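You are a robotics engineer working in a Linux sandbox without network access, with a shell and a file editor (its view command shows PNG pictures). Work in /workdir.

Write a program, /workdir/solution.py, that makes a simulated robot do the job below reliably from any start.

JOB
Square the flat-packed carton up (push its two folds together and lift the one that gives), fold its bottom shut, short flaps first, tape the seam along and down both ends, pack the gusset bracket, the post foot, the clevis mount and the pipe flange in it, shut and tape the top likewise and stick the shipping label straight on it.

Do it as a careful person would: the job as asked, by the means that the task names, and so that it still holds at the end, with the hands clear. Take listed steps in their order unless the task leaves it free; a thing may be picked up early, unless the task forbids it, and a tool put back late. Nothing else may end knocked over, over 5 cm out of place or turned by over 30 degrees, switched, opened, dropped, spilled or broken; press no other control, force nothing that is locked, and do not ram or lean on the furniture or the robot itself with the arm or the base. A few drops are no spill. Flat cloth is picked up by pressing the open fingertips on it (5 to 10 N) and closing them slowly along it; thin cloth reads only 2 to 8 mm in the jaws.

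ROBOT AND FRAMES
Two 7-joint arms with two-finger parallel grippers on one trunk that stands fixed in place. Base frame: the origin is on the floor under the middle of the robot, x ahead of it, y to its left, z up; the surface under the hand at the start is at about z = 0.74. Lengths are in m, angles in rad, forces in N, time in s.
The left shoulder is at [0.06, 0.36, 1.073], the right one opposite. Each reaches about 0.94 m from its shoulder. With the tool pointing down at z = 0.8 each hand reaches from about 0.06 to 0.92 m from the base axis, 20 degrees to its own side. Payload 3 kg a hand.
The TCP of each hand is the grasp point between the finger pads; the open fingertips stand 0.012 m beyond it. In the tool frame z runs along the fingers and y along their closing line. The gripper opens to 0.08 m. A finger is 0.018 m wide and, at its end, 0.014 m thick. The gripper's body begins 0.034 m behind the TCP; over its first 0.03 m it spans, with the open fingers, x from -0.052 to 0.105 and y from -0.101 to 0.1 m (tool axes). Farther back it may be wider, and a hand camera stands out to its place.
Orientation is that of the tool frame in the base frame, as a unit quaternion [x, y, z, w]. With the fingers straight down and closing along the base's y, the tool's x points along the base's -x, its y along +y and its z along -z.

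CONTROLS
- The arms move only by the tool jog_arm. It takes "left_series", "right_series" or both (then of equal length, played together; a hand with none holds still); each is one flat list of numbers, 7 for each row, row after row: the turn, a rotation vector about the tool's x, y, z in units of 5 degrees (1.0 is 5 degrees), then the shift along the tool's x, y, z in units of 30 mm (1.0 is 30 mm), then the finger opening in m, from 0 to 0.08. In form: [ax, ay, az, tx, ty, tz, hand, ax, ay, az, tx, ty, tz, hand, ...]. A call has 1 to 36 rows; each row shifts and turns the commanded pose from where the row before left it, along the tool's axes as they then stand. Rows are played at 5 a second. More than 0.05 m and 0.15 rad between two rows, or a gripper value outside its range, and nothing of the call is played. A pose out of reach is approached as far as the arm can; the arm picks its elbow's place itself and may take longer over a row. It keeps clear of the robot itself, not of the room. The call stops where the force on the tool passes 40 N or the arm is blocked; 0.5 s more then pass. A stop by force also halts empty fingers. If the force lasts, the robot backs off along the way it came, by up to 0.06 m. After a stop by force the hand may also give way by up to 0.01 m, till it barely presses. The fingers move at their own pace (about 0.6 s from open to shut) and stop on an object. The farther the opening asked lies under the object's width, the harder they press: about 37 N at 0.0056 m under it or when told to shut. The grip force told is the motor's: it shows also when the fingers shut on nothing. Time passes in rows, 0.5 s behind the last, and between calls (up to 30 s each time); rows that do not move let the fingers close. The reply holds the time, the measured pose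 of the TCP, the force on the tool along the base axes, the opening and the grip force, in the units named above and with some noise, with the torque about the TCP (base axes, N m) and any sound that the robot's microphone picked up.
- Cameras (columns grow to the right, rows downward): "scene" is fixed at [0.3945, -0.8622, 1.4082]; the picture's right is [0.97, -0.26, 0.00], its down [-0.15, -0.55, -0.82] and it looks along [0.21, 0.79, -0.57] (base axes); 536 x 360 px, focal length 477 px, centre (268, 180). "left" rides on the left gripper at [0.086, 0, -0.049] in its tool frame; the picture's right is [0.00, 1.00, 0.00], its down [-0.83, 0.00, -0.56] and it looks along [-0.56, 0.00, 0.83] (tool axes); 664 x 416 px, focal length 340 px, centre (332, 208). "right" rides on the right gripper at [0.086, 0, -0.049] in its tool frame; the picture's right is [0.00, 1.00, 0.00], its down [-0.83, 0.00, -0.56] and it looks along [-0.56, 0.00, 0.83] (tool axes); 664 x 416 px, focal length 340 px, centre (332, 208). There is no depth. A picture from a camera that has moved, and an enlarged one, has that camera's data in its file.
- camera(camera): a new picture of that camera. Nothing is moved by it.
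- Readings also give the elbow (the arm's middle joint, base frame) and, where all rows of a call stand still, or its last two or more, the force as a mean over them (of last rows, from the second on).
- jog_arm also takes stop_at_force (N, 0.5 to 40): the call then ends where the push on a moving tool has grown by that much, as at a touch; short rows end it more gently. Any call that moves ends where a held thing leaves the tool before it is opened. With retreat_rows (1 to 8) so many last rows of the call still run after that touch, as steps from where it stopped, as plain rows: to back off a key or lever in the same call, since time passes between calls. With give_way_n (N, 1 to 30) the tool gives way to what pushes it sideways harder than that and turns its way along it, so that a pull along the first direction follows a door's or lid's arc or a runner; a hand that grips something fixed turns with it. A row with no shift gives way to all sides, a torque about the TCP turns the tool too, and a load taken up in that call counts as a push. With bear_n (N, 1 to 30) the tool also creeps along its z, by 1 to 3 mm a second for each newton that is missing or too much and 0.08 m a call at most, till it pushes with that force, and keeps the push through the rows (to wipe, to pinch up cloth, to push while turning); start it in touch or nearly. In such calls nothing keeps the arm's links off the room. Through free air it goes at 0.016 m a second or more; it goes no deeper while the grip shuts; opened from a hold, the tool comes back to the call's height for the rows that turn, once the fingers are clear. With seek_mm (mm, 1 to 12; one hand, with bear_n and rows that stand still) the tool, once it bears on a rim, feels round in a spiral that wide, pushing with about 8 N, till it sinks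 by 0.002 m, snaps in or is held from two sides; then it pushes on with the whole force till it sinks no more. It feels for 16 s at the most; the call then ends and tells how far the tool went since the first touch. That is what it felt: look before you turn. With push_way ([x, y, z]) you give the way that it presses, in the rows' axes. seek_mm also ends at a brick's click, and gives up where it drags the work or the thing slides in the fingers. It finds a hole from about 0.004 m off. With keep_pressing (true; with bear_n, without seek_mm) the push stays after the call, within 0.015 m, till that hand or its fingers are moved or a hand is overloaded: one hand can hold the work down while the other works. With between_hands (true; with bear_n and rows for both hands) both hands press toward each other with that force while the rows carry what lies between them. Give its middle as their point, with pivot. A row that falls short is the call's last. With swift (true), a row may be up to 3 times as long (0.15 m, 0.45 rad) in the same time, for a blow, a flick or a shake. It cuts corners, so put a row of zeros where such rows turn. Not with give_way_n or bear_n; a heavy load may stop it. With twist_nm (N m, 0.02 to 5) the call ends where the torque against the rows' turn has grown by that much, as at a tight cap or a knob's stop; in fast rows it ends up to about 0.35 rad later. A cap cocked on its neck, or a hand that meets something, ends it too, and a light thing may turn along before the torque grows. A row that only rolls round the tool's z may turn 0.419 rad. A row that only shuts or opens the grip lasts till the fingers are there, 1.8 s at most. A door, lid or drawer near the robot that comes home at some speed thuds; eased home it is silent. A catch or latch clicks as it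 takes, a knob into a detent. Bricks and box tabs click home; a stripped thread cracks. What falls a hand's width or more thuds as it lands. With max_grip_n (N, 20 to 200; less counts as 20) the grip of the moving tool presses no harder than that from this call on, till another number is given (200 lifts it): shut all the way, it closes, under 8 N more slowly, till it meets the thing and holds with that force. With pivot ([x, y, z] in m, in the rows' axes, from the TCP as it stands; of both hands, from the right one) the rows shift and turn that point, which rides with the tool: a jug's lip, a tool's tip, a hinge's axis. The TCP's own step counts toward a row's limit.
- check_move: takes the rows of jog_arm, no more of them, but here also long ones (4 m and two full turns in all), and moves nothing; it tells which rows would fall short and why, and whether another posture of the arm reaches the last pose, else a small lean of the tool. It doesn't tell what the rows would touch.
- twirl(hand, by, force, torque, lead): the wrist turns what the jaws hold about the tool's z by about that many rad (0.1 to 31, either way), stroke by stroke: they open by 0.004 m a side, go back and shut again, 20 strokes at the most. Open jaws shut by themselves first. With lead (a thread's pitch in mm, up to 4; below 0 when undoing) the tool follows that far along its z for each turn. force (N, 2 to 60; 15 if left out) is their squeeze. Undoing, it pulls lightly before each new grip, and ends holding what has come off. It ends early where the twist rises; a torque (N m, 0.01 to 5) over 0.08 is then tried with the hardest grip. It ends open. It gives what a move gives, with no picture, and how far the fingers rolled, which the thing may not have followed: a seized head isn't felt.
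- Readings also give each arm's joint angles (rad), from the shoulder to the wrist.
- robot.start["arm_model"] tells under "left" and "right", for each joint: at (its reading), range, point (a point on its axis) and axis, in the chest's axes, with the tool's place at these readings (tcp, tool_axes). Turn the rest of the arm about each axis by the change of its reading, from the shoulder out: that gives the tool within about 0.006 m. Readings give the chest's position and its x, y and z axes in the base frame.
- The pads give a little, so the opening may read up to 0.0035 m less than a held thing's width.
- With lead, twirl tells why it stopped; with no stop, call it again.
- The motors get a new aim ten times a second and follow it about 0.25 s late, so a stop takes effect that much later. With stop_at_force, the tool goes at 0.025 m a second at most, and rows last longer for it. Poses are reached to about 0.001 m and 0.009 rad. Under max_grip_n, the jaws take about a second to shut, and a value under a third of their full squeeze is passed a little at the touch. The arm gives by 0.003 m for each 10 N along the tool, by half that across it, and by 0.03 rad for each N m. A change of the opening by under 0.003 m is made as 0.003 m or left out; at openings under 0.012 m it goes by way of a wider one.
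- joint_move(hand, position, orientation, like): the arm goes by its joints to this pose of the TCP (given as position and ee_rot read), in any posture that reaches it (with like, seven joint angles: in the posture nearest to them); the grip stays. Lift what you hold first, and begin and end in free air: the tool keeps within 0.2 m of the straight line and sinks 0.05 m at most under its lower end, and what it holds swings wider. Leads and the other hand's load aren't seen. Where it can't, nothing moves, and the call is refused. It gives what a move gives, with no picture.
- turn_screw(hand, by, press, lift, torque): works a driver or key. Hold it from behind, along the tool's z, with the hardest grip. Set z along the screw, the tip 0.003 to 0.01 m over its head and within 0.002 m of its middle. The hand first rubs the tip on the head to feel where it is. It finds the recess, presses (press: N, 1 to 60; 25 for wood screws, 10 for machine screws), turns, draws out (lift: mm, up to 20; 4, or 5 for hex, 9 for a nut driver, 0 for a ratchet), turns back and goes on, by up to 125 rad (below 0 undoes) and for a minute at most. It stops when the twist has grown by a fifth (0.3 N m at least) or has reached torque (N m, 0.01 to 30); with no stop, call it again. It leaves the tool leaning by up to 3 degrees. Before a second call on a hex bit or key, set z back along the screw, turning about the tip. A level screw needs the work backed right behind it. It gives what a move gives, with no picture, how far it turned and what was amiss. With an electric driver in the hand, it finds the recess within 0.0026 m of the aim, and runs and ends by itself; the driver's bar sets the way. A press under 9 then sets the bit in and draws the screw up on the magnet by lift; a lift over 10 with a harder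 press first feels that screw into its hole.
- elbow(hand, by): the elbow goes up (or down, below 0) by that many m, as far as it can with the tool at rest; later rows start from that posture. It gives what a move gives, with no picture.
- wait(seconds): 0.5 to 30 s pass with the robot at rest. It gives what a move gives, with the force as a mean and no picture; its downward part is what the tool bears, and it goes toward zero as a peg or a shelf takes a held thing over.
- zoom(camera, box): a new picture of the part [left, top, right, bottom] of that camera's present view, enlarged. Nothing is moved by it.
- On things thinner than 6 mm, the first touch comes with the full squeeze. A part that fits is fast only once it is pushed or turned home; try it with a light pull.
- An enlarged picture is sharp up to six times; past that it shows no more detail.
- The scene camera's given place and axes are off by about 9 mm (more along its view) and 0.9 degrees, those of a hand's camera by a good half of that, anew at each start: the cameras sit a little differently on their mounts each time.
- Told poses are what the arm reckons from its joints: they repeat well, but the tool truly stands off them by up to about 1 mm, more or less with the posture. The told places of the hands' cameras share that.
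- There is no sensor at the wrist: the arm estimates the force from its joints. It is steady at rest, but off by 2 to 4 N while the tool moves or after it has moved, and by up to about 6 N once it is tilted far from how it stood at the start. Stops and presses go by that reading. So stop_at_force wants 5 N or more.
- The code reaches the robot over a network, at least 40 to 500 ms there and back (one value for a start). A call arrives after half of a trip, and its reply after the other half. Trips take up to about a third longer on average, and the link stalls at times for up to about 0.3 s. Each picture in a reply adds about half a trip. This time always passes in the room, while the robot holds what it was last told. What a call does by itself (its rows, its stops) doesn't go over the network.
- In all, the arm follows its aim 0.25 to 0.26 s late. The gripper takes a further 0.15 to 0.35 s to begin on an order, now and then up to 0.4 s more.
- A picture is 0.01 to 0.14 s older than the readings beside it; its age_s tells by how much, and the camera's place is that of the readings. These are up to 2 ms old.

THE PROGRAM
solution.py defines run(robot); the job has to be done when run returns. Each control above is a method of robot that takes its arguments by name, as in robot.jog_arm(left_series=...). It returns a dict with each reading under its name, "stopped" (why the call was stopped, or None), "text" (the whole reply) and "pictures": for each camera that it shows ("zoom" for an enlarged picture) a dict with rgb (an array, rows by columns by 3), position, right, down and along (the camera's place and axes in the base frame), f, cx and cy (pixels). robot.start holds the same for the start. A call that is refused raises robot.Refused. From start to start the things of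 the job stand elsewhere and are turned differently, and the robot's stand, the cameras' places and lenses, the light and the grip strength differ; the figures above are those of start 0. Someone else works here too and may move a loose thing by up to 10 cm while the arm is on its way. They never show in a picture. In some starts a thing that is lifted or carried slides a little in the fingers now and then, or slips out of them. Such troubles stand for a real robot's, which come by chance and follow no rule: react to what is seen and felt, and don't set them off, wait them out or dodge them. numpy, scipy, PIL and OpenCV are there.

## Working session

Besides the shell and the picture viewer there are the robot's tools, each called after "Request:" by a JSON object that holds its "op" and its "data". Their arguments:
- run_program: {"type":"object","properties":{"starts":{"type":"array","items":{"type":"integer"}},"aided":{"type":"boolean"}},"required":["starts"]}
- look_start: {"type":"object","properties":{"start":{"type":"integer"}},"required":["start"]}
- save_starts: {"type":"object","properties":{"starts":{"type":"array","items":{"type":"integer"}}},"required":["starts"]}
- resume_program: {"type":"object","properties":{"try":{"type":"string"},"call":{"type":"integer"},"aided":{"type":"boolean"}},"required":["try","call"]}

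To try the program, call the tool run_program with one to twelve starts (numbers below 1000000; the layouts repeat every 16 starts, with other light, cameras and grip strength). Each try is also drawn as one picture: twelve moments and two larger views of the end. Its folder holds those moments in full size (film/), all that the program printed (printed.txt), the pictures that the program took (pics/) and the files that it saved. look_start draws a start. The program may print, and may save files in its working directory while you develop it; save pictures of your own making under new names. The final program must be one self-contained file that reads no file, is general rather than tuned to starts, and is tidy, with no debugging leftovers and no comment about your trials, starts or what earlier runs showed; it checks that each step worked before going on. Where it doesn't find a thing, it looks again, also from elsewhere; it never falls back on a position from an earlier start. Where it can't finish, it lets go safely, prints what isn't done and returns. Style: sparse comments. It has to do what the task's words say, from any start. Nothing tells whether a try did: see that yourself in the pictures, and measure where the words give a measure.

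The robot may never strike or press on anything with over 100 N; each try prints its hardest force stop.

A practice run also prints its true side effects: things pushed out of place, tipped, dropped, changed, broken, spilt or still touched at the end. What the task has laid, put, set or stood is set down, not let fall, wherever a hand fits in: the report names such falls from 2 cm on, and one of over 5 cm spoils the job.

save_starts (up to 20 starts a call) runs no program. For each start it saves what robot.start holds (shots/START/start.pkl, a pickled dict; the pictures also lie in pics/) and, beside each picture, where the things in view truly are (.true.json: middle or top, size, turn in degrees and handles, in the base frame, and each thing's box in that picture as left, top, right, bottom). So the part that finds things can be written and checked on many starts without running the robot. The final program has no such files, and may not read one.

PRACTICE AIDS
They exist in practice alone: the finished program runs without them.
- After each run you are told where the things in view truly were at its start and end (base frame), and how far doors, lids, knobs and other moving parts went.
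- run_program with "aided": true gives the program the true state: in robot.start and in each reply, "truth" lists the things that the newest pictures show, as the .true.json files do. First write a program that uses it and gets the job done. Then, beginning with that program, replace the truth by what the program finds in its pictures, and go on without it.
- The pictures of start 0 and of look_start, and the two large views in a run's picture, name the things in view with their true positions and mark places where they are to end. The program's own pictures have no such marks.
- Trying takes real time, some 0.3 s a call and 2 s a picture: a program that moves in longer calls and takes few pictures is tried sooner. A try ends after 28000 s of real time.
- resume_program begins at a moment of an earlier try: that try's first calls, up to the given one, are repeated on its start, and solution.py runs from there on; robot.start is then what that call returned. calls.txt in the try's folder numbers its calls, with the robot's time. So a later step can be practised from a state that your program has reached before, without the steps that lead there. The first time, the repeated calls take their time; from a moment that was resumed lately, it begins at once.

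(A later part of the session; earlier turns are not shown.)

Request:
{"op": "run_program", "data": {"starts": [196,197,198,199,200,201,202,203,204,205,206,208]}}

```text
start 196: the program ran to its end; ended at 986 s after 546 calls; force stops 0; side effects: none; picture: runs/096_start196/film.png
truly, at the start (base frame, m): flat-packed carton middle [0.64, -0.175, 0.742], turned -90.0 degrees; gusset bracket middle [0.53, 0.03, 0.759], turned -82.0 degrees; flat-packed carton inside top [0.595, -0.175, 0.818], turned -90.0 degrees; post foot middle [0.493, 0.117, 0.759], turned 104.0 degrees; clevis mount middle [0.632, -0.028, 0.759], turned 145.0 degrees; pipe flange middle [0.615, 0.126, 0.758], turned -143.0 degrees; shipping label middle [0.75, 0.06, 0.815], turned -90.0 degrees; flat-packed carton back bottom flap middle [0.551, -0.325, 0.751], turned to 0.0 degrees (shut 90.0, open 0.0); flat-packed carton front bottom flap middle [0.551, -0.175, 0.742], turned to 0.0 degrees (shut 90.0, open 0.0); flat-packed carton left bottom flap middle [0.555, -0.145, 0.748], turned to 0.0 degrees (shut 90.0, open 0.0); flat-packed carton right bottom flap middle [0.555, -0.355, 0.744], turned to -0.0 degrees (shut 90.0, open 0.0); flat-packed carton back wall middle [0.64, -0.325, 0.751], turned to 178.0 degrees (shut 90.0, open 0.0); flat-packed carton left wall middle [0.64, -0.145, 0.748], turned to 2.0 degrees (shut 90.0, open 0.0); flat-packed carton right wall middle [0.64, -0.355, 0.744], turned to 2.0 degrees (shut 90.0, open 0.0); small crate middle [0.71, 0.33, 0.777], turned 1.0 degrees; flat-packed carton back top flap middle [0.729, -0.325, 0.751], turned to 0.0 degrees (shut 90.0, open 0.0)
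truly, at the end (base frame, m): flat-packed carton middle [0.543, -0.246, 0.792], turned 150.0 degrees; shipping label middle [0.597, -0.148, 0.845], turned -120.0 degrees; red tape gun middle [0.664, -0.573, 0.769], turned 5.0 degrees; flat-packed carton right top flap middle [0.52, -0.142, 0.839], turned to 89.9 degrees (shut 90.0, open 0.0); flat-packed carton back top flap middle [0.595, -0.142, 0.843], turned to 90.2 degrees (shut 90.0, open 0.0); flat-packed carton right wall middle [0.486, -0.124, 0.792], turned to 87.4 degrees (shut 90.0, open 0.0); small crate middle [0.73, -0.815, 0.777], turned -2.0 degrees; flat-packed carton back wall middle [0.614, -0.109, 0.792], turned to 92.6 degrees (shut 90.0, open 0.0); flat-packed carton front top flap middle [0.562, -0.213, 0.843], turned to 90.2 degrees (shut 90.0, open 0.0); flat-packed carton left top flap middle [0.637, -0.213, 0.839], turned to 89.9 degrees (shut 90.0, open 0.0); flat-packed carton left wall middle [0.671, -0.231, 0.792], turned to 87.4 degrees (shut 90.0, open 0.0); label feeder middle [0.776, 0.06, 0.777], turned -90.0 degrees
truly, parts that move: flat-packed carton back bottom flap turns from 90 (shut) to 0 (open) degrees: 0 at the start, -105.3 to 90.3 on the way, 90 at the end; flat-packed carton front bottom flap turns from 90 (shut) to 0 (open) degrees: 0 at the start, -109.6 to 90.2 on the way, 90 at the end; flat-packed carton left bottom flap turns from 90 (shut) to 0 (open) degrees: 0 at the start, -9.6 to 118.5 on the way, 89.7 at the end; flat-packed carton right bottom flap turns from 90 (shut) to 0 (open) degrees: -0 at the start, -9.5 to 120.9 on the way, 89.7 at the end; flat-packed carton back wall turns from 90 (shut) to 0 (open) degrees: 178 at the start, 45 to 178 on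 the way, 92.6 at the end; flat-packed carton left wall turns from 90 (shut) to 0 (open) degrees: 2 at the start, 2 to 135 on the way, 87.4 at the end; flat-packed carton right wall turns from 90 (shut) to 0 (open) degrees: 2 at the start, 2 to 135 on the way, 87.4 at the end; flat-packed carton back top flap turns from 90 (shut) to 0 (open) degrees: 0 at the start, -134.4 to 90.3 on the way, 90.2 at the end

start 197: the program ran to its end; ended at 1170 s after 587 calls; force stops 0; side effects: none; picture: runs/096_start197/film.png
truly, at the start (base frame, m): flat-packed carton middle [0.608, -0.165, 0.742], turned -91.0 degrees; gusset bracket middle [0.487, 0.012, 0.759], turned 154.0 degrees; flat-packed carton inside top [0.563, -0.164, 0.818], turned -91.0 degrees; post foot middle [0.556, 0.195, 0.759], turned -58.0 degrees; clevis mount middle [0.679, 0.214, 0.759], turned -8.0 degrees; pipe flange middle [0.575, 0.102, 0.758], turned -161.0 degrees; shipping label middle [0.7, 0.11, 0.815], turned -90.0 degrees; flat-packed carton back bottom flap middle [0.517, -0.314, 0.751], turned to 0.0 degrees (shut 90.0, open 0.0); flat-packed carton back wall middle [0.606, -0.314, 0.751], turned to 178.0 degrees (shut 90.0, open 0.0); flat-packed carton right bottom flap middle [0.521, -0.344, 0.744], turned to -0.0 degrees (shut 90.0, open 0.0); flat-packed carton right wall middle [0.606, -0.345, 0.744], turned to 2.0 degrees (shut 90.0, open 0.0); flat-packed carton front bottom flap middle [0.519, -0.164, 0.742], turned to 0.0 degrees (shut 90.0, open 0.0); flat-packed carton left bottom flap middle [0.523, -0.134, 0.748], turned to 0.0 degrees (shut 90.0, open 0.0); flat-packed carton left wall middle [0.608, -0.134, 0.748], turned to 2.0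 degrees (shut 90.0, open 0.0); flat-packed carton back top flap middle [0.695, -0.315, 0.751], turned to 0.0 degrees (shut 90.0, open 0.0); flat-packed carton right top flap middle [0.691, -0.346, 0.744], turned to -0.0 degrees (shut 90.0, open 0.0)
truly, at the end (base frame, m): flat-packed carton middle [0.538, -0.244, 0.792], turned 149.0 degrees; shipping label middle [0.595, -0.146, 0.845], turned -121.0 degrees; red tape gun middle [0.613, -0.522, 0.769], turned 5.0 degrees; flat-packed carton right top flap middle [0.517, -0.14, 0.839], turned to 89.8 degrees (shut 90.0, open 0.0); flat-packed carton back top flap middle [0.592, -0.141, 0.843], turned to 90.1 degrees (shut 90.0, open 0.0); flat-packed carton front top flap middle [0.558, -0.211, 0.843], turned to 90.1 degrees (shut 90.0, open 0.0); flat-packed carton left top flap middle [0.633, -0.213, 0.839], turned to 89.8 degrees (shut 90.0, open 0.0); flat-packed carton right wall middle [0.483, -0.121, 0.792], turned to 87.4 degrees (shut 90.0, open 0.0); small crate middle [0.68, -0.765, 0.777], turned -2.0 degrees; flat-packed carton back wall middle [0.612, -0.108, 0.792], turned to 92.6 degrees (shut 90.0, open 0.0); flat-packed carton left wall middle [0.667, -0.231, 0.792], turned to 87.4 degrees (shut 90.0, open 0.0); label feeder middle [0.726, 0.11, 0.777], turned -90.0 degrees
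truly, parts that move: flat-packed carton back bottom flap turns from 90 (shut) to 0 (open) degrees: 0 at the start, -105.6 to 90.3 on the way, 90 at the end; flat-packed carton back wall turns from 90 (shut) to 0 (open) degrees: 178 at the start, 45 to 178 on the way, 92.6 at the end; flat-packed carton right bottom flap turns from 90 (shut) to 0 (open) degrees: -0 at the start, -9.7 to 122.7 on the way, 89.7 at the end; flat-packed carton right wall turns from 90 (shut) to 0 (open) degrees: 2 at the start, 2 to 135 on the way, 87.4 at the end; flat-packed carton front bottom flap turns from 90 (shut) to 0 (open) degrees: 0 at the start, -107.6 to 90.3 on the way, 90 at the end; flat-packed carton left bottom flap turns from 90 (shut) to 0 (open) degrees: 0 at the start, -9.8 to 118.2 on the way, 89.7 at the end; flat-packed carton left wall turns from 90 (shut) to 0 (open) degrees: 2 at the start, 2 to 135 on the way, 87.4 at the end; flat-packed carton back top flap turns from 90 (shut) to 0 (open) degrees: 0 at the start, -134.3 to 90.3 on the way, 90.1 at the end
Trying again: the clevis mount is not where it was

start 198: the program ran to its end; ended at 1040 s after 523 calls; force stops 0; side effects: none; picture: runs/096_start198/film.png
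truly, at the start (base frame, m): flat-packed carton middle [0.698, -0.266, 0.742], turned -92.0 degrees; gusset bracket middle [0.568, -0.095, 0.759], turned -64.0 degrees; flat-packed carton inside top [0.654, -0.264, 0.818], turned -92.0 degrees; post foot middle [0.543, 0.14, 0.759], turned 73.0 degrees; clevis mount middle [0.675, -0.034, 0.759], turned 133.0 degrees; pipe flange middle [0.665, 0.134, 0.758], turned -115.0 degrees; shipping label middle [0.783, 0.034, 0.815], turned -94.0 degrees; flat-packed carton back bottom flap middle [0.605, -0.412, 0.751], turned to 0.0 degrees (shut 90.0, open 0.0); flat-packed carton right bottom flap middle [0.607, -0.443, 0.744], turned to -0.0 degrees (shut 90.0, open 0.0); flat-packed carton back wall middle [0.693, -0.415, 0.751], turned to 178.0 degrees (shut 90.0, open 0.0); flat-packed carton front bottom flap middle [0.61, -0.263, 0.742], turned to 0.0 degrees (shut 90.0, open 0.0); flat-packed carton right wall middle [0.692, -0.446, 0.744], turned to 2.0 degrees (shut 90.0, open 0.0); flat-packed carton left bottom flap middle [0.615, -0.233, 0.748], turned to 0.0 degrees (shut 90.0, open 0.0); flat-packed carton left wall middle [0.699, -0.236, 0.748], turned to 2.0 degrees (shut 90.0, open 0.0); flat-packed carton back top flap middle [0.782, -0.418, 0.751], turned to 0.0 degrees (shut 90.0, open 0.0); flat-packed carton front top flap middle [0.787, -0.269, 0.742], turned to 0.0 degrees (shut 90.0, open 0.0)
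truly, at the end (base frame, m): flat-packed carton middle [0.55, -0.253, 0.792], turned 152.0 degrees; shipping label middle [0.603, -0.156, 0.845], turned -119.0 degrees; red tape gun middle [0.749, -0.575, 0.769], turned -15.0 degrees; flat-packed carton right top flap middle [0.524, -0.15, 0.839], turned to 89.9 degrees (shut 90.0, open 0.0); flat-packed carton back top flap middle [0.599, -0.148, 0.843], turned to 90.2 degrees (shut 90.0, open 0.0); small crate middle [0.78, -0.815, 0.777], turned -2.0 degrees; flat-packed carton right wall middle [0.489, -0.133, 0.792], turned to 87.4 degrees (shut 90.0, open 0.0); flat-packed carton back wall middle [0.617, -0.115, 0.792], turned to 92.6 degrees (shut 90.0, open 0.0); flat-packed carton front top flap middle [0.568, -0.219, 0.843], turned to 90.2 degrees (shut 90.0, open 0.0); flat-packed carton left top flap middle [0.643, -0.218, 0.839], turned to 89.9 degrees (shut 90.0, open 0.0); flat-packed carton left wall middle [0.677, -0.234, 0.792], turned to 87.4 degrees (shut 90.0, open 0.0); flat-packed carton back bottom flap middle [0.599, -0.148, 0.742], turned to 90.0 degrees (shut 90.0, open 0.0)
truly, parts that move: flat-packed carton back bottom flap turns from 90 (shut) to 0 (open) degrees: 0 at the start, -105.2 to 90.2 on the way, 90 at the end; flat-packed carton right bottom flap turns from 90 (shut) to 0 (open) degrees: -0 at the start, -9.9 to 121 on the way, 89.7 at the end; flat-packed carton back wall turns from 90 (shut) to 0 (open) degrees: 178 at the start, 45 to 178 on the way, 92.6 at the end; flat-packed carton front bottom flap turns from 90 (shut) to 0 (open) degrees: 0 at the start, -109.6 to 90.1 on the way, 90 at the end; flat-packed carton right wall turns from 90 (shut) to 0 (open)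 degrees: 2 at the start, 2 to 135 on the way, 87.4 at the end; flat-packed carton left bottom flap turns from 90 (shut) to 0 (open) degrees: 0 at the start, -10.1 to 119.4 on the way, 89.7 at the end; flat-packed carton left wall turns from 90 (shut) to 0 (open) degrees: 2 at the start, 2 to 135 on the way, 87.4 at the end; flat-packed carton back top flap turns from 90 (shut) to 0 (open) degrees: 0 at the start, -134.3 to 90.3 on the way, 90.2 at the end

start 199: the program ran to its end; ended at 1059 s after 542 calls; force stops 0; side effects: none; picture: runs/096_start199/film.png
truly, at the start (base frame, m): flat-packed carton middle [0.703, -0.189, 0.742], turned -81.0 degrees; gusset bracket middle [0.591, 0.071, 0.759], turned 156.0 degrees; flat-packed carton inside top [0.659, -0.197, 0.818], turned -81.0 degrees; post foot middle [0.599, 0.184, 0.759], turned 151.0 degrees; clevis mount middle [0.724, 0.068, 0.759], turned 155.0 degrees; pipe flange middle [0.713, 0.153, 0.758], turned 149.0 degrees; shipping label middle [0.85, 0.06, 0.815], turned -90.0 degrees; flat-packed carton left bottom flap middle [0.614, -0.174, 0.748], turned to 0.0 degrees (shut 90.0, open 0.0); small crate middle [0.81, 0.33, 0.777], turned 1.0 degrees; flat-packed carton front bottom flap middle [0.615, -0.204, 0.742], turned to 0.0 degrees (shut 90.0, open 0.0); flat-packed carton left wall middle [0.698, -0.16, 0.748], turned to 2.0 degrees (shut 90.0, open 0.0); flat-packed carton back bottom flap middle [0.64, -0.352, 0.751], turned to 0.0 degrees (shut 90.0, open 0.0); flat-packed carton right bottom flap middle [0.649, -0.381, 0.744], turned to -0.0 degrees (shut 90.0, open 0.0); label feeder middle [0.876, 0.06, 0.777], turned -90.0 degrees; flat-packed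 carton back wall middle [0.727, -0.337, 0.751], turned to 178.0 degrees (shut 90.0, open 0.0); flat-packed carton left top flap middle [0.781, -0.146, 0.748], turned to 0.0 degrees (shut 90.0, open 0.0)
truly, at the end (base frame, m): flat-packed carton middle [0.588, -0.225, 0.792], turned 153.0 degrees; shipping label middle [0.638, -0.124, 0.845], turned -117.0 degrees; red tape gun middle [0.765, -0.572, 0.769], turned 4.0 degrees; flat-packed carton right top flap middle [0.559, -0.122, 0.839], turned to 89.8 degrees (shut 90.0, open 0.0); flat-packed carton back top flap middle [0.634, -0.119, 0.843], turned to 90.1 degrees (shut 90.0, open 0.0); small crate middle [0.83, -0.815, 0.777], turned -2.0 degrees; flat-packed carton right wall middle [0.524, -0.106, 0.792], turned to 87.4 degrees (shut 90.0, open 0.0); flat-packed carton back wall middle [0.652, -0.085, 0.792], turned to 92.6 degrees (shut 90.0, open 0.0); flat-packed carton front top flap middle [0.605, -0.19, 0.843], turned to 90.1 degrees (shut 90.0, open 0.0); flat-packed carton left top flap middle [0.68, -0.187, 0.839], turned to 89.8 degrees (shut 90.0, open 0.0); flat-packed carton left wall middle [0.715, -0.203, 0.792], turned to 87.4 degrees (shut 90.0, open 0.0)
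truly, parts that move: flat-packed carton left bottom flap turns from 90 (shut) to 0 (open) degrees: 0 at the start, -9.5 to 118.1 on the way, 89.7 at the end; flat-packed carton front bottom flap turns from 90 (shut) to 0 (open) degrees: 0 at the start, -107.4 to 90.1 on the way, 90 at the end; flat-packed carton left wall turns from 90 (shut) to 0 (open) degrees: 2 at the start, 2 to 135 on the way, 87.4 at the end; flat-packed carton back bottom flap turns from 90 (shut) to 0 (open) degrees: 0 at the start, -106.6 to 90.3 on the way, 90 at the end; flat-packed carton right bottom flap turns from 90 (shut) to 0 (open) degrees: -0 at the start, -9.6 to 121.6 on the way, 89.7 at the end; flat-packed carton back wall turns from 90 (shut) to 0 (open) degrees: 178 at the start, 45 to 178 on the way, 92.6 at the end; flat-packed carton left top flap turns from 90 (shut) to 0 (open) degrees: 0 at the start, -135.8 to 120.7 on the way, 89.8 at the end; flat-packed carton front top flap turns from 90 (shut) to 0 (open) degrees: 0 at the start, -132.3 to 90.3 on the way, 90.1 at the end

start 200: the program ran to its end; ended at 1017 s after 536 calls; force stops 0; side effects: none; picture: runs/096_start200/film.png
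truly, at the start (base frame, m): flat-packed carton middle [0.679, -0.186, 0.742], turned -74.0 degrees; gusset bracket middle [0.573, 0.014, 0.759], turned -21.0 degrees; flat-packed carton inside top [0.636, -0.198, 0.818], turned -74.0 degrees; post foot middle [0.592, 0.158, 0.759], turned 40.0 degrees; clevis mount middle [0.666, -0.028, 0.759], turned -165.0 degrees; pipe flange middle [0.695, 0.098, 0.758], turned 47.0 degrees; shipping label middle [0.843, 0.016, 0.815], turned -68.0 degrees; flat-packed carton left bottom flap middle [0.589, -0.18, 0.748], turned to 0.0 degrees (shut 90.0, open 0.0); flat-packed carton front bottom flap middle [0.593, -0.21, 0.742], turned to 0.0 degrees (shut 90.0, open 0.0); small crate middle [0.76, 0.33, 0.777], turned 1.0 degrees; flat-packed carton back bottom flap middle [0.634, -0.355, 0.751], turned to 0.0 degrees (shut 90.0, open 0.0); flat-packed carton left wall middle [0.671, -0.157, 0.748], turned to 2.0 degrees (shut 90.0, open 0.0); flat-packed carton right bottom flap middle [0.646, -0.383, 0.744], turned to -0.0 degrees (shut 90.0, open 0.0); flat-packed carton back wall middle [0.72, -0.331, 0.751], turned to 178.0 degrees (shut 90.0, open 0.0); flat-packed carton right wall middle [0.728, -0.36, 0.744], turned to 2.0 degrees (shut 90.0, open 0.0); flat-packed carton left top flap middle [0.753, -0.134, 0.748], turned to 0.0 degrees (shut 90.0, open 0.0)
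truly, at the end (base frame, m): flat-packed carton middle [0.552, -0.248, 0.792], turned 151.0 degrees; shipping label middle [0.603, -0.15, 0.845], turned -119.0 degrees; red tape gun middle [0.693, -0.546, 0.769], turned 22.0 degrees; flat-packed carton right top flap middle [0.527, -0.144, 0.839], turned to 89.7 degrees (shut 90.0, open 0.0); flat-packed carton back top flap middle [0.602, -0.143, 0.843], turned to 90.0 degrees (shut 90.0, open 0.0); flat-packed carton right wall middle [0.493, -0.127, 0.792], turned to 87.4 degrees (shut 90.0, open 0.0); flat-packed carton back wall middle [0.62, -0.11, 0.792], turned to 92.6 degrees (shut 90.0, open 0.0); flat-packed carton front top flap middle [0.57, -0.214, 0.843], turned to 90.0 degrees (shut 90.0, open 0.0); flat-packed carton left top flap middle [0.645, -0.213, 0.839], turned to 89.7 degrees (shut 90.0, open 0.0); flat-packed carton left wall middle [0.68, -0.23, 0.792], turned to 87.4 degrees (shut 90.0, open 0.0); small crate middle [0.78, -0.815, 0.777], turned -2.0 degrees; flat-packed carton back bottom flap middle [0.602, -0.143, 0.742], turned to 90.0 degrees (shut 90.0, open 0.0)
truly, parts that move: flat-packed carton left bottom flap turns from 90 (shut) to 0 (open) degrees: 0 at the start, -9.8 to 119.1 on the way, 89.7 at the end; flat-packed carton front bottom flap turns from 90 (shut) to 0 (open) degrees: 0 at the start, -108.5 to 90.3 on the way, 90 at the end; flat-packed carton back bottom flap turns from 90 (shut) to 0 (open) degrees: 0 at the start, -104.7 to 90.3 on the way, 90 at the end; flat-packed carton left wall turns from 90 (shut) to 0 (open) degrees: 2 at the start, 2 to 135 on the way, 87.4 at the end; flat-packed carton right bottom flap turns from 90 (shut) to 0 (open) degrees: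 -0 at the start, -10.3 to 120.4 on the way, 89.7 at the end; flat-packed carton back wall turns from 90 (shut) to 0 (open) degrees: 178 at the start, 45 to 178 on the way, 92.6 at the end; flat-packed carton right wall turns from 90 (shut) to 0 (open) degrees: 2 at the start, 2 to 135 on the way, 87.4 at the end; flat-packed carton left top flap turns from 90 (shut) to 0 (open) degrees: 0 at the start, -137.1 to 120.9 on the way, 89.7 at the end
Trying again: what was held has left the fingers

start 201: the program ran to its end; ended at 1088 s after 569 calls; force stops 1, the hardest at 40 N; side effects: none; picture: runs/096_start201/film.png
truly, at the start (base frame, m): flat-packed carton middle [0.634, -0.175, 0.742], turned -89.0 degrees; gusset bracket middle [0.526, 0.013, 0.759], turned -77.0 degrees; flat-packed carton inside top [0.59, -0.176, 0.818], turned -89.0 degrees; post foot middle [0.535, 0.144, 0.759], turned -133.0 degrees; clevis mount middle [0.638, 0.041, 0.759], turned -62.0 degrees; pipe flange middle [0.647, 0.166, 0.758], turned 52.0 degrees; shipping label middle [0.77, 0.074, 0.815], turned -108.0 degrees; flat-packed carton back bottom flap middle [0.549, -0.326, 0.751], turned to 0.0 degrees (shut 90.0, open 0.0); flat-packed carton front bottom flap middle [0.545, -0.177, 0.742], turned to 0.0 degrees (shut 90.0, open 0.0); flat-packed carton left bottom flap middle [0.549, -0.146, 0.748], turned to 0.0 degrees (shut 90.0, open 0.0); flat-packed carton right bottom flap middle [0.553, -0.357, 0.744], turned to -0.0 degrees (shut 90.0, open 0.0); small crate middle [0.71, 0.33, 0.777], turned 1.0 degrees; flat-packed carton back wall middle [0.637, -0.325, 0.751], turned to 178.0 degrees (shut 90.0, open 0.0); flat-packed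 carton left wall middle [0.633, -0.145, 0.748], turned to 2.0 degrees (shut 90.0, open 0.0); flat-packed carton right wall middle [0.638, -0.355, 0.744], turned to 2.0 degrees (shut 90.0, open 0.0); label feeder middle [0.795, 0.066, 0.777], turned -108.0 degrees
truly, at the end (base frame, m): flat-packed carton middle [0.555, -0.237, 0.792], turned 155.0 degrees; shipping label middle [0.601, -0.137, 0.845], turned -115.0 degrees; red tape gun middle [0.757, -0.593, 0.769], turned -7.0 degrees; small crate middle [0.73, -0.815, 0.777], turned -2.0 degrees; flat-packed carton right top flap middle [0.524, -0.136, 0.839], turned to 89.9 degrees (shut 90.0, open 0.0); flat-packed carton back top flap middle [0.599, -0.13, 0.843], turned to 90.2 degrees (shut 90.0, open 0.0); flat-packed carton right wall middle [0.489, -0.121, 0.792], turned to 87.5 degrees (shut 90.0, open 0.0); flat-packed carton back wall middle [0.615, -0.096, 0.792], turned to 92.5 degrees (shut 90.0, open 0.0); flat-packed carton front top flap middle [0.572, -0.203, 0.843], turned to 90.2 degrees (shut 90.0, open 0.0); flat-packed carton left top flap middle [0.647, -0.197, 0.839], turned to 89.9 degrees (shut 90.0, open 0.0); leaflet middle [0.948, -0.288, 0.873], turned -93.0 degrees
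truly, parts that move: flat-packed carton back bottom flap turns from 90 (shut) to 0 (open) degrees: 0 at the start, -103.7 to 90.3 on the way, 90 at the end; flat-packed carton front bottom flap turns from 90 (shut) to 0 (open) degrees: 0 at the start, -110.7 to 90.3 on the way, 90 at the end; flat-packed carton left bottom flap turns from 90 (shut) to 0 (open) degrees: 0 at the start, -9.5 to 119.4 on the way, 89.7 at the end; flat-packed carton right bottom flap turns from 90 (shut) to 0 (open) degrees: -0 at the start, -9.9 to 120.9 on the way, 89.7 at the end; flat-packed carton back wall turns from 90 (shut) to 0 (open) degrees: 178 at the start, 45 to 178 on the way, 92.5 at the end; flat-packed carton left wall turns from 90 (shut) to 0 (open) degrees: 2 at the start, 2 to 135 on the way, 87.5 at the end; flat-packed carton right wall turns from 90 (shut) to 0 (open) degrees: 2 at the start, 2 to 135 on the way, 87.5 at the end; flat-packed carton back top flap turns from 90 (shut) to 0 (open) degrees: 0 at the start, -133.9 to 90.3 on the way, 90.2 at the end
Interrupted: stopped in row 5 (left hand): the force on the tool passed its limit at 40 N (the readings are from after the stop); the commanded pose is now the measured one
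Trying again: a flap is not spread

start 202: the program ran to its end; ended at 1142 s after 537 calls; force stops 0; side effects: none; picture: runs/096_start202/film.png
truly, at the start (base frame, m): flat-packed carton middle [0.64, -0.175, 0.742], turned -90.0 degrees; gusset bracket middle [0.517, 0.029, 0.759], turned -105.0 degrees; flat-packed carton inside top [0.595, -0.175, 0.818], turned -90.0 degrees; post foot middle [0.511, 0.21, 0.759], turned -106.0 degrees; clevis mount middle [0.642, 0.018, 0.759], turned -134.0 degrees; pipe flange middle [0.655, 0.166, 0.758], turned 30.0 degrees; shipping label middle [0.75, 0.06, 0.815], turned -90.0 degrees; flat-packed carton back bottom flap middle [0.551, -0.325, 0.751], turned to 0.0 degrees (shut 90.0, open 0.0); flat-packed carton back wall middle [0.64, -0.325, 0.751], turned to 178.0 degrees (shut 90.0, open 0.0); flat-packed carton right bottom flap middle [0.555, -0.355, 0.744], turned to -0.0 degrees (shut 90.0, open 0.0); small crate middle [0.71, 0.33, 0.777], turned 1.0 degrees; flat-packed carton right wall middle [0.64, -0.355, 0.744], turned to 2.0 degrees (shut 90.0, open 0.0); flat-packed carton back top flap middle [0.729, -0.325, 0.751], turned to 0.0 degrees (shut 90.0, open 0.0); flat-packed carton right top flap middle [0.725, -0.355, 0.744], turned to -0.0 degrees (shut 90.0, open 0.0); flat-packed carton front bottom flap middle [0.551, -0.175, 0.742], turned to 0.0 degrees (shut 90.0, open 0.0); flat-packed carton left bottom flap middle [0.555, -0.145, 0.748], turned to 0.0 degrees (shut 90.0, open 0.0)
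truly, at the end (base frame, m): flat-packed carton middle [0.55, -0.248, 0.792], turned 151.0 degrees; shipping label middle [0.597, -0.147, 0.845], turned -119.0 degrees; red tape gun middle [0.666, -0.573, 0.769], turned 4.0 degrees; flat-packed carton right top flap middle [0.525, -0.144, 0.839], turned to 89.8 degrees (shut 90.0, open 0.0); flat-packed carton back top flap middle [0.6, -0.144, 0.843], turned to 90.2 degrees (shut 90.0, open 0.0); flat-packed carton right wall middle [0.491, -0.127, 0.792], turned to 87.4 degrees (shut 90.0, open 0.0); small crate middle [0.73, -0.815, 0.777], turned -2.0 degrees; flat-packed carton back wall middle [0.618, -0.11, 0.792], turned to 92.6 degrees (shut 90.0, open 0.0); flat-packed carton front top flap middle [0.568, -0.214, 0.843], turned to 90.2 degrees (shut 90.0, open 0.0); flat-packed carton left top flap middle [0.643, -0.214, 0.839], turned to 89.8 degrees (shut 90.0, open 0.0); flat-packed carton left wall middle [0.678, -0.231, 0.792], turned to 87.4 degrees (shut 90.0, open 0.0); label feeder middle [0.775, 0.06, 0.777], turned -90.0 degrees
truly, parts that move: flat-packed carton back bottom flap turns from 90 (shut) to 0 (open) degrees: 0 at the start, -104.8 to 90.1 on the way, 90 at the end; flat-packed carton back wall turns from 90 (shut) to 0 (open) degrees: 178 at the start, 45 to 178 on the way, 92.6 at the end; flat-packed carton right bottom flap turns from 90 (shut) to 0 (open) degrees: -0 at the start, -9.9 to 122.2 on the way, 89.7 at the end; flat-packed carton right wall turns from 90 (shut) to 0 (open) degrees: 2 at the start, 2 to 135 on the way, 87.4 at the end; flat-packed carton back top flap turns from 90 (shut) to 0 (open) degrees: 0 at the start, -134.8 to 90.3 on the way, 90.2 at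 the end; flat-packed carton right top flap turns from 90 (shut) to 0 (open) degrees: -0 at the start, -126.8 to 118.8 on the way, 89.8 at the end; flat-packed carton front bottom flap turns from 90 (shut) to 0 (open) degrees: 0 at the start, -109.2 to 90.1 on the way, 90 at the end; flat-packed carton left bottom flap turns from 90 (shut) to 0 (open) degrees: 0 at the start, -9.9 to 118.2 on the way, 89.7 at the end

start 203: the program ran to its end; ended at 996 s after 555 calls; force stops 0; side effects: none; picture: runs/096_start203/film.png
truly, at the start (base frame, m): flat-packed carton middle [0.628, -0.218, 0.742], turned -91.0 degrees; gusset bracket middle [0.644, 0.065, 0.759], turned 132.0 degrees; flat-packed carton inside top [0.583, -0.218, 0.818], turned -91.0 degrees; post foot middle [0.529, 0.161, 0.759], turned 168.0 degrees; clevis mount middle [0.707, 0.173, 0.759], turned 125.0 degrees; pipe flange middle [0.538, 0.019, 0.758], turned 30.0 degrees; shipping label middle [0.79, 0.044, 0.815], turned -121.0 degrees; small crate middle [0.71, 0.33, 0.777], turned 1.0 degrees; flat-packed carton front bottom flap middle [0.539, -0.217, 0.742], turned to 0.0 degrees (shut 90.0, open 0.0); flat-packed carton left bottom flap middle [0.543, -0.187, 0.748], turned to 0.0 degrees (shut 90.0, open 0.0); flat-packed carton back bottom flap middle [0.537, -0.367, 0.751], turned to 0.0 degrees (shut 90.0, open 0.0); flat-packed carton right bottom flap middle [0.541, -0.397, 0.744], turned to -0.0 degrees (shut 90.0, open 0.0); label feeder middle [0.813, 0.03, 0.777], turned -121.0 degrees; flat-packed carton left wall middle [0.628, -0.188, 0.748], turned to 2.0 degrees (shut 90.0, open 0.0); flat-packed carton back wall middle [0.626, -0.368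, 0.751], turned to 178.0 degrees (shut 90.0, open 0.0); flat-packed carton right wall middle [0.626, -0.398, 0.744], turned to 2.0 degrees (shut 90.0, open 0.0)
truly, at the end (base frame, m): flat-packed carton middle [0.546, -0.245, 0.792], turned 151.0 degrees; shipping label middle [0.596, -0.147, 0.845], turned -120.0 degrees; red tape gun middle [0.673, -0.609, 0.769], turned -4.0 degrees; flat-packed carton right top flap middle [0.521, -0.141, 0.839], turned to 89.9 degrees (shut 90.0, open 0.0); flat-packed carton back top flap middle [0.596, -0.141, 0.843], turned to 90.2 degrees (shut 90.0, open 0.0); small crate middle [0.73, -0.815, 0.777], turned -2.0 degrees; flat-packed carton right wall middle [0.487, -0.124, 0.792], turned to 87.4 degrees (shut 90.0, open 0.0); flat-packed carton back wall middle [0.615, -0.108, 0.792], turned to 92.6 degrees (shut 90.0, open 0.0); flat-packed carton front top flap middle [0.564, -0.211, 0.843], turned to 90.2 degrees (shut 90.0, open 0.0); flat-packed carton left top flap middle [0.64, -0.211, 0.839], turned to 89.9 degrees (shut 90.0, open 0.0)
truly, parts that move: flat-packed carton front bottom flap turns from 90 (shut) to 0 (open) degrees: 0 at the start, -109.1 to 90.1 on the way, 90 at the end; flat-packed carton left bottom flap turns from 90 (shut) to 0 (open) degrees: 0 at the start, -9.9 to 120 on the way, 89.7 at the end; flat-packed carton back bottom flap turns from 90 (shut) to 0 (open) degrees: 0 at the start, -106.7 to 90.1 on the way, 90 at the end; flat-packed carton right bottom flap turns from 90 (shut) to 0 (open) degrees: -0 at the start, -9.6 to 120.6 on the way, 89.7 at the end; flat-packed carton left wall turns from 90 (shut) to 0 (open) degrees: 2 at the start, 2 to 135 on the way, 87.4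 at the end; flat-packed carton back wall turns from 90 (shut) to 0 (open) degrees: 178 at the start, 45 to 178 on the way, 92.6 at the end; flat-packed carton right wall turns from 90 (shut) to 0 (open) degrees: 2 at the start, 2 to 135 on the way, 87.4 at the end; flat-packed carton left top flap turns from 90 (shut) to 0 (open) degrees: 0 at the start, -140.4 to 121.7 on the way, 89.9 at the end

start 204: the program ran to its end; ended at 1025 s after 511 calls; force stops 0; side effects: none; picture: runs/096_start204/film.png
truly, at the start (base frame, m): flat-packed carton middle [0.49, -0.083, 0.742], turned -78.0 degrees; gusset bracket middle [0.54, 0.106, 0.759], turned -42.0 degrees; flat-packed carton inside top [0.446, -0.092, 0.818], turned -78.0 degrees; post foot middle [0.427, 0.19, 0.759], turned 157.0 degrees; clevis mount middle [0.383, 0.286, 0.759], turned -78.0 degrees; pipe flange middle [0.569, 0.214, 0.758], turned -164.0 degrees; shipping label middle [0.671, 0.179, 0.815], turned -112.0 degrees; flat-packed carton back top flap middle [0.607, -0.212, 0.751], turned to 0.0 degrees (shut 90.0, open 0.0); flat-packed carton front top flap middle [0.577, -0.066, 0.742], turned to 0.0 degrees (shut 90.0, open 0.0); flat-packed carton left top flap middle [0.567, -0.037, 0.748], turned to 0.0 degrees (shut 90.0, open 0.0); flat-packed carton right top flap middle [0.61, -0.243, 0.744], turned to -0.0 degrees (shut 90.0, open 0.0); flat-packed carton back wall middle [0.52, -0.23, 0.751], turned to 178.0 degrees (shut 90.0, open 0.0); small crate middle [0.61, 0.43, 0.777], turned 1.0 degrees; flat-packed carton left wall middle [0.484, -0.054, 0.748], turned to 2.0 degrees (shut 90.0, open 0.0); flat-packed carton right wall middle [0.527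, -0.26, 0.744], turned to 2.0 degrees (shut 90.0, open 0.0); flat-packed carton back bottom flap middle [0.433, -0.248, 0.751], turned to 0.0 degrees (shut 90.0, open 0.0)
truly, at the end (base frame, m): flat-packed carton middle [0.519, -0.205, 0.792], turned 152.0 degrees; shipping label middle [0.571, -0.107, 0.845], turned -119.0 degrees; red tape gun middle [0.562, -0.44, 0.769], turned 16.0 degrees; flat-packed carton front top flap middle [0.537, -0.172, 0.843], turned to 90.2 degrees (shut 90.0, open 0.0); flat-packed carton right top flap middle [0.492, -0.102, 0.839], turned to 89.9 degrees (shut 90.0, open 0.0); flat-packed carton back top flap middle [0.567, -0.1, 0.843], turned to 90.2 degrees (shut 90.0, open 0.0); flat-packed carton left top flap middle [0.612, -0.17, 0.839], turned to 89.9 degrees (shut 90.0, open 0.0); flat-packed carton right wall middle [0.458, -0.086, 0.792], turned to 87.4 degrees (shut 90.0, open 0.0); flat-packed carton back wall middle [0.585, -0.067, 0.792], turned to 92.6 degrees (shut 90.0, open 0.0); flat-packed carton left wall middle [0.646, -0.186, 0.792], turned to 87.4 degrees (shut 90.0, open 0.0); small crate middle [0.63, -0.715, 0.777], turned -2.0 degrees; label feeder middle [0.696, 0.169, 0.777], turned -113.0 degrees
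truly, parts that move: flat-packed carton back top flap turns from 90 (shut) to 0 (open) degrees: 0 at the start, -135.3 to 90.3 on the way, 90.2 at the end; flat-packed carton front top flap turns from 90 (shut) to 0 (open) degrees: 0 at the start, -133.4 to 90.3 on the way, 90.2 at the end; flat-packed carton left top flap turns from 90 (shut) to 0 (open) degrees: 0 at the start, -132.7 to 120 on the way, 89.9 at the end; flat-packed carton right top flap turns from 90 (shut) to 0 (open) degrees: -0 at the start, -135.7 to 120.2 on the way, 89.9 at the end; flat-packed carton back wall turns from 90 (shut) to 0 (open) degrees: 178 at the start, 45 to 178 on the way, 92.6 at the end; flat-packed carton left wall turns from 90 (shut) to 0 (open) degrees: 2 at the start, 2 to 135 on the way, 87.4 at the end; flat-packed carton right wall turns from 90 (shut) to 0 (open) degrees: 2 at the start, 2 to 135 on the way, 87.4 at the end; flat-packed carton back bottom flap turns from 90 (shut) to 0 (open) degrees: 0 at the start, -105.8 to 90.3 on the way, 90 at the end
Trying again: what was held has left the fingers

start 205: the program ran to its end; ended at 1089 s after 539 calls; force stops 0; side effects: none; picture: runs/096_start205/film.png
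truly, at the start (base frame, m): flat-packed carton middle [0.64, -0.143, 0.742], turned -92.0 degrees; gusset bracket middle [0.519, 0.063, 0.759], turned 74.0 degrees; flat-packed carton inside top [0.595, -0.141, 0.818], turned -92.0 degrees; post foot middle [0.494, 0.156, 0.759], turned -26.0 degrees; clevis mount middle [0.639, 0.051, 0.759], turned -105.0 degrees; pipe flange middle [0.604, 0.198, 0.758], turned -120.0 degrees; shipping label middle [0.755, 0.089, 0.815], turned -94.0 degrees; flat-packed carton back bottom flap middle [0.545, -0.289, 0.751], turned to 0.0 degrees (shut 90.0, open 0.0); flat-packed carton back wall middle [0.633, -0.292, 0.751], turned to 178.0 degrees (shut 90.0, open 0.0); flat-packed carton right bottom flap middle [0.547, -0.319, 0.744], turned to -0.0 degrees (shut 90.0, open 0.0); flat-packed carton right wall middle [0.632, -0.323, 0.744], turned to 2.0 degrees (shut 90.0, open 0.0); flat-packed carton front bottom flap middle [0.551, -0.139, 0.742], turned to 0.0 degrees (shut 90.0, open 0.0); flat-packed carton left bottom flap middle [0.556, -0.109, 0.748], turned to 0.0 degrees (shut 90.0, open 0.0); flat-packed carton back top flap middle [0.722, -0.296, 0.751], turned to 0.0 degrees (shut 90.0, open 0.0); flat-packed carton left wall middle [0.641, -0.112, 0.748], turned to 2.0 degrees (shut 90.0, open 0.0); flat-packed carton front top flap middle [0.728, -0.146, 0.742], turned to 0.0 degrees (shut 90.0, open 0.0)
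truly, at the end (base frame, m): flat-packed carton middle [0.534, -0.244, 0.792], turned 150.0 degrees; shipping label middle [0.59, -0.148, 0.845], turned -120.0 degrees; red tape gun middle [0.661, -0.514, 0.769], turned 2.0 degrees; flat-packed carton right top flap middle [0.511, -0.14, 0.839], turned to 89.8 degrees (shut 90.0, open 0.0); flat-packed carton back top flap middle [0.586, -0.141, 0.843], turned to 90.1 degrees (shut 90.0, open 0.0); flat-packed carton front top flap middle [0.553, -0.211, 0.843], turned to 90.1 degrees (shut 90.0, open 0.0); flat-packed carton left top flap middle [0.628, -0.212, 0.839], turned to 89.8 degrees (shut 90.0, open 0.0); small crate middle [0.68, -0.765, 0.777], turned -2.0 degrees; flat-packed carton right wall middle [0.477, -0.123, 0.792], turned to 87.4 degrees (shut 90.0, open 0.0); flat-packed carton left wall middle [0.662, -0.229, 0.792], turned to 87.4 degrees (shut 90.0, open 0.0); flat-packed carton back wall middle [0.605, -0.108, 0.792], turned to 92.6 degrees (shut 90.0, open 0.0)
truly, parts that move: flat-packed carton back bottom flap turns from 90 (shut) to 0 (open) degrees: 0 at the start, -106.9 to 90.3 on the way, 90 at the end; flat-packed carton back wall turns from 90 (shut) to 0 (open) degrees: 178 at the start, 45 to 178 on the way, 92.6 at the end; flat-packed carton right bottom flap turns from 90 (shut) to 0 (open) degrees: -0 at the start, -10.1 to 119.9 on the way, 89.7 at the end; flat-packed carton right wall turns from 90 (shut) to 0 (open) degrees: 2 at the start, 2 to 135 on the way, 87.4 at the end; flat-packed carton front bottom flap turns from 90 (shut) to 0 (open) degrees: 0 at the start, -108 to 90.3 on the way, 90 at the end; flat-packed carton left bottom flap turns from 90 (shut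) to 0 (open) degrees: 0 at the start, -9.6 to 120.1 on the way, 89.7 at the end; flat-packed carton back top flap turns from 90 (shut) to 0 (open) degrees: 0 at the start, -133.8 to 90.3 on the way, 90.1 at the end; flat-packed carton left wall turns from 90 (shut) to 0 (open) degrees: 2 at the start, 2 to 135 on the way, 87.4 at the end

start 206: the program ran to its end; ended at 1006 s after 535 calls; force stops 0; side effects: none; picture: runs/096_start206/film.png
truly, at the start (base frame, m): gusset bracket middle [0.389, 0.055, 0.759], turned 108.0 degrees; flat-packed carton inside top [0.495, -0.125, 0.818], turned -90.0 degrees; post foot middle [0.435, 0.19, 0.759], turned -96.0 degrees; clevis mount middle [0.52, 0.044, 0.759], turned -106.0 degrees; pipe flange middle [0.547, 0.165, 0.758], turned 87.0 degrees; shipping label middle [0.65, 0.11, 0.815], turned -90.0 degrees; label feeder middle [0.676, 0.11, 0.777], turned -90.0 degrees; small crate middle [0.61, 0.38, 0.777], turned 1.0 degrees; flat-packed carton back top flap middle [0.629, -0.275, 0.751], turned to 0.0 degrees (shut 90.0, open 0.0); flat-packed carton back wall middle [0.54, -0.275, 0.751], turned to 178.0 degrees (shut 90.0, open 0.0); flat-packed carton right top flap middle [0.625, -0.305, 0.744], turned to -0.0 degrees (shut 90.0, open 0.0); flat-packed carton front top flap middle [0.629, -0.125, 0.742], turned to 0.0 degrees (shut 90.0, open 0.0); flat-packed carton left top flap middle [0.625, -0.095, 0.748], turned to 0.0 degrees (shut 90.0, open 0.0); flat-packed carton right wall middle [0.54, -0.305, 0.744], turned to 2.0 degrees (shut 90.0, open 0.0); flat-packed carton left wall middle [0.54, -0.095, 0.748], turned to 2.0 degrees (shut 90.0, open 0.0); flat-packed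 carton back bottom flap middle [0.451, -0.275, 0.751], turned to 0.0 degrees (shut 90.0, open 0.0)
truly, at the end (base frame, m): flat-packed carton middle [0.518, -0.245, 0.792], turned 151.0 degrees; shipping label middle [0.569, -0.144, 0.845], turned -120.0 degrees; red tape gun middle [0.563, -0.522, 0.769], turned 5.0 degrees; flat-packed carton right top flap middle [0.494, -0.141, 0.839], turned to 89.9 degrees (shut 90.0, open 0.0); flat-packed carton back top flap middle [0.569, -0.141, 0.843], turned to 90.2 degrees (shut 90.0, open 0.0); flat-packed carton front top flap middle [0.537, -0.212, 0.843], turned to 90.2 degrees (shut 90.0, open 0.0); flat-packed carton right wall middle [0.46, -0.124, 0.792], turned to 87.4 degrees (shut 90.0, open 0.0); small crate middle [0.63, -0.765, 0.777], turned -2.0 degrees; flat-packed carton back wall middle [0.588, -0.108, 0.792], turned to 92.6 degrees (shut 90.0, open 0.0); flat-packed carton left top flap middle [0.612, -0.211, 0.839], turned to 89.9 degrees (shut 90.0, open 0.0); flat-packed carton left wall middle [0.646, -0.228, 0.792], turned to 87.4 degrees (shut 90.0, open 0.0); label feeder middle [0.675, 0.11, 0.777], turned -90.0 degrees
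truly, parts that move: flat-packed carton back top flap turns from 90 (shut) to 0 (open) degrees: 0 at the start, -133 to 90.3 on the way, 90.2 at the end; flat-packed carton back wall turns from 90 (shut) to 0 (open) degrees: 178 at the start, 45 to 178 on the way, 92.6 at the end; flat-packed carton right top flap turns from 90 (shut) to 0 (open) degrees: -0 at the start, -135.4 to 119.7 on the way, 89.9 at the end; flat-packed carton front top flap turns from 90 (shut) to 0 (open) degrees: 0 at the start, -134.7 to 90.3 on the way, 90.2 at the end; flat-packed carton left top flap turns from 90 (shut) to 0 (open) degrees: 0 at the start, -132.8 to 120.5 on the way, 89.9 at the end; flat-packed carton right wall turns from 90 (shut) to 0 (open) degrees: 2 at the start, 2 to 135 on the way, 87.4 at the end; flat-packed carton left wall turns from 90 (shut) to 0 (open) degrees: 2 at the start, 2 to 135 on the way, 87.4 at the end; flat-packed carton back bottom flap turns from 90 (shut) to 0 (open) degrees: 0 at the start, -105.2 to 90.2 on the way, 90 at the end

start 208: the program ran to its end; ended at 1194 s after 607 calls; force stops 0; side effects: none; picture: runs/096_start208/film.png
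truly, at the start (base frame, m): flat-packed carton middle [0.654, -0.143, 0.742], turned -102.0 degrees; gusset bracket middle [0.476, -0.092, 0.759], turned 95.0 degrees; flat-packed carton inside top [0.611, -0.134, 0.818], turned -102.0 degrees; post foot middle [0.454, 0.173, 0.759], turned -78.0 degrees; clevis mount middle [0.464, 0.054, 0.759], turned 125.0 degrees; pipe flange middle [0.566, 0.156, 0.758], turned 127.0 degrees; shipping label middle [0.7, 0.06, 0.815], turned -90.0 degrees; small crate middle [0.66, 0.33, 0.777], turned 1.0 degrees; flat-packed carton back wall middle [0.623, -0.29, 0.751], turned to 178.0 degrees (shut 90.0, open 0.0); flat-packed carton back bottom flap middle [0.536, -0.271, 0.751], turned to 0.0 degrees (shut 90.0, open 0.0); label feeder middle [0.726, 0.06, 0.777], turned -90.0 degrees; flat-packed carton right wall middle [0.617, -0.319, 0.744], turned to 2.0 degrees (shut 90.0, open 0.0); flat-packed carton right bottom flap middle [0.534, -0.302, 0.744], turned to -0.0 degrees (shut 90.0, open 0.0); flat-packed carton back top flap middle [0.71, -0.308, 0.751], turned to 0.0 degrees (shut 90.0, open 0.0); flat-packed carton front bottom flap middle [0.567, -0.125, 0.742], turned to 0.0 degrees (shut 90.0, open 0.0); flat-packed carton left wall middle [0.66, -0.114, 0.748], turned to 2.0 degrees (shut 90.0, open 0.0)
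truly, at the end (base frame, m): flat-packed carton middle [0.536, -0.247, 0.792], turned 150.0 degrees; shipping label middle [0.583, -0.145, 0.845], turned -120.0 degrees; red tape gun middle [0.616, -0.574, 0.769], turned 5.0 degrees; flat-packed carton right top flap middle [0.512, -0.143, 0.839], turned to 89.9 degrees (shut 90.0, open 0.0); flat-packed carton back top flap middle [0.587, -0.143, 0.843], turned to 90.2 degrees (shut 90.0, open 0.0); flat-packed carton right wall middle [0.478, -0.126, 0.792], turned to 87.4 degrees (shut 90.0, open 0.0); small crate middle [0.68, -0.815, 0.777], turned -2.0 degrees; flat-packed carton back wall middle [0.606, -0.11, 0.792], turned to 92.6 degrees (shut 90.0, open 0.0); flat-packed carton front top flap middle [0.554, -0.214, 0.843], turned to 90.2 degrees (shut 90.0, open 0.0); flat-packed carton left top flap middle [0.63, -0.214, 0.839], turned to 89.9 degrees (shut 90.0, open 0.0); label feeder middle [0.725, 0.06, 0.777], turned -90.0 degrees; flat-packed carton left wall middle [0.664, -0.231, 0.792], turned to 87.4 degrees (shut 90.0, open 0.0)
truly, parts that move: flat-packed carton back wall turns from 90 (shut) to 0 (open) degrees: 178 at the start, 45 to 178 on the way, 92.6 at the end; flat-packed carton back bottom flap turns from 90 (shut) to 0 (open) degrees: 0 at the start, -106.5 to 90.3 on the way, 90 at the end; flat-packed carton right wall turns from 90 (shut) to 0 (open) degrees: 2 at the start, 2 to 135 on the way, 87.4 at the end; flat-packed carton right bottom flap turns from 90 (shut) to 0 (open) degrees: -0 at the start, -9.8 to 119.7 on the way, 89.7 at the end; flat-packed carton back top flap turns from 90 (shut) to 0 (open) degrees: 0 at the start, -134.2 to 90.3 on the way, 90.2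 at the end; flat-packed carton front bottom flap turns from 90 (shut) to 0 (open) degrees: 0 at the start, -107.6 to 90.3 on the way, 90 at the end; flat-packed carton left wall turns from 90 (shut) to 0 (open) degrees: 2 at the start, 2 to 135 on the way, 87.4 at the end; flat-packed carton left bottom flap turns from 90 (shut) to 0 (open) degrees: 0 at the start, -9.5 to 120.3 on the way, 89.7 at the end
Trying again: what was held has left the fingers
```

```bash
cd /workdir && cat sh.py && ls runs | tail -15 && ls runs/096_start196 runs/096_start196/film && ls runs/096_start196/pics | tail -12
```

```text
"""load shots of a dev run"""
import sys,glob,pickle,os
sys.path.insert(0,'/workdir')
for f in sorted(glob.glob('/workdir/src/*.py')): exec(open(f).read())
np.set_printoptions(suppress=True,linewidth=200)
def alive(o):
    if isinstance(o,tuple) and len(o)==3 and isinstance(o[0],str) and o[0]=='OBJ':
        x=object.__new__(globals()[o[1]]); x.__dict__=alive(o[2]); o[1]=='Camera' and setattr(x,'mount',np.r_[x.mount,0,0][:8]); return x
    return {k:alive(v) for k,v in o.items()} if isinstance(o,dict) else o
def load(run):
    d=pickle.load(open(glob.glob('/workdir/runs/%s'%run)[0]+'/shots.pkl','rb')); cams=alive(d['cameras']); S={}
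    for s in d['shots']:
        s['pic']['rgb']=cv2.imdecode(s['pic']['rgb'],1); S[s['n']]=s
        s['get']=lambda s=s: Picture({k:(float(v) if k in('f','cx','cy') else v) for k,v in s['pic'].items()},cams[s['cam']])
        s['T']={t['name']:t for t in s['truth'] or []}
    return S
def state(run,n):
    import zlib
    return alive(pickle.loads(zlib.decompress(pickle.load(open(glob.glob('/workdir/runs/%s'%run)[0]+'/states.pkl','rb'))[n][1])))
def draw(p,solids,col=(255,0,255),im=None):
    im=p.rgb.copy() if im is None else im; a,b,s,n=outline(p,solids,3); V=np.vstack(solids)
    for u,v in p.project(V[a]+(V[b]-V[a])*s): cv2.circle(im,(int(round(u)),int(round(v))),0,col,-1)
    return im
def show(ims,cols=2,sc=1):
    ims=[cv2.resize(np.dstack([np.clip(i*255,0,255).astype('u1')]*3) if i.ndim==2 else i,None,fx=sc,fy=sc,interpolation=cv2.INTER_AREA if sc<1 else cv2.INTER_CUBIC) for i in ims]
    h=max(i.shape[0] for i in ims); w=max(i.shape[1] for i in ims); M=np.zeros((h*((len(ims)+cols-1)//cols),w*cols,3),'u1')
    for k,i in enumerate(ims): M[k//cols*h:k//cols*h+i.shape[0],k%cols*w:k%cols*w+i.shape[1]]=i
    cv2.imwrite('/workdir/tmp/a.png',M[...,::-1])
def true_box(s,turns):
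    T=s['T']; C='flat-packed carton'
    if C not in T or C+' back wall' not in T: return None
    c=np.mean([T[C]['centre'],T[C+' back wall']['centre']],0); d=np.subtract(T[C+' back wall']['centre'],T[C]['centre'])
    return c,d
095_start193
095_start194
095_start195
096_start196
096_start197
096_start198
096_start199
096_start200
096_start201
096_start202
096_start203
096_start204
096_start205
096_start206
096_start208
runs/096_start196:
calls.txt
film
film.png
pics
printed.txt
solution.py

runs/096_start196/film:
00_0s.png
01_39s.png
02_76s.png
03_115s.png
04_161s.png
05_227s.png
06_356s.png
07_493s.png
08_645s.png
09_756s.png
10_884s.png
11_986s.png
569_left.json
569_left.png
580_left.json
580_left.png
595_right.json
595_right.png
599_left.json
599_left.png
600_right.json
600_right.png
603_right.json
603_right.png
```

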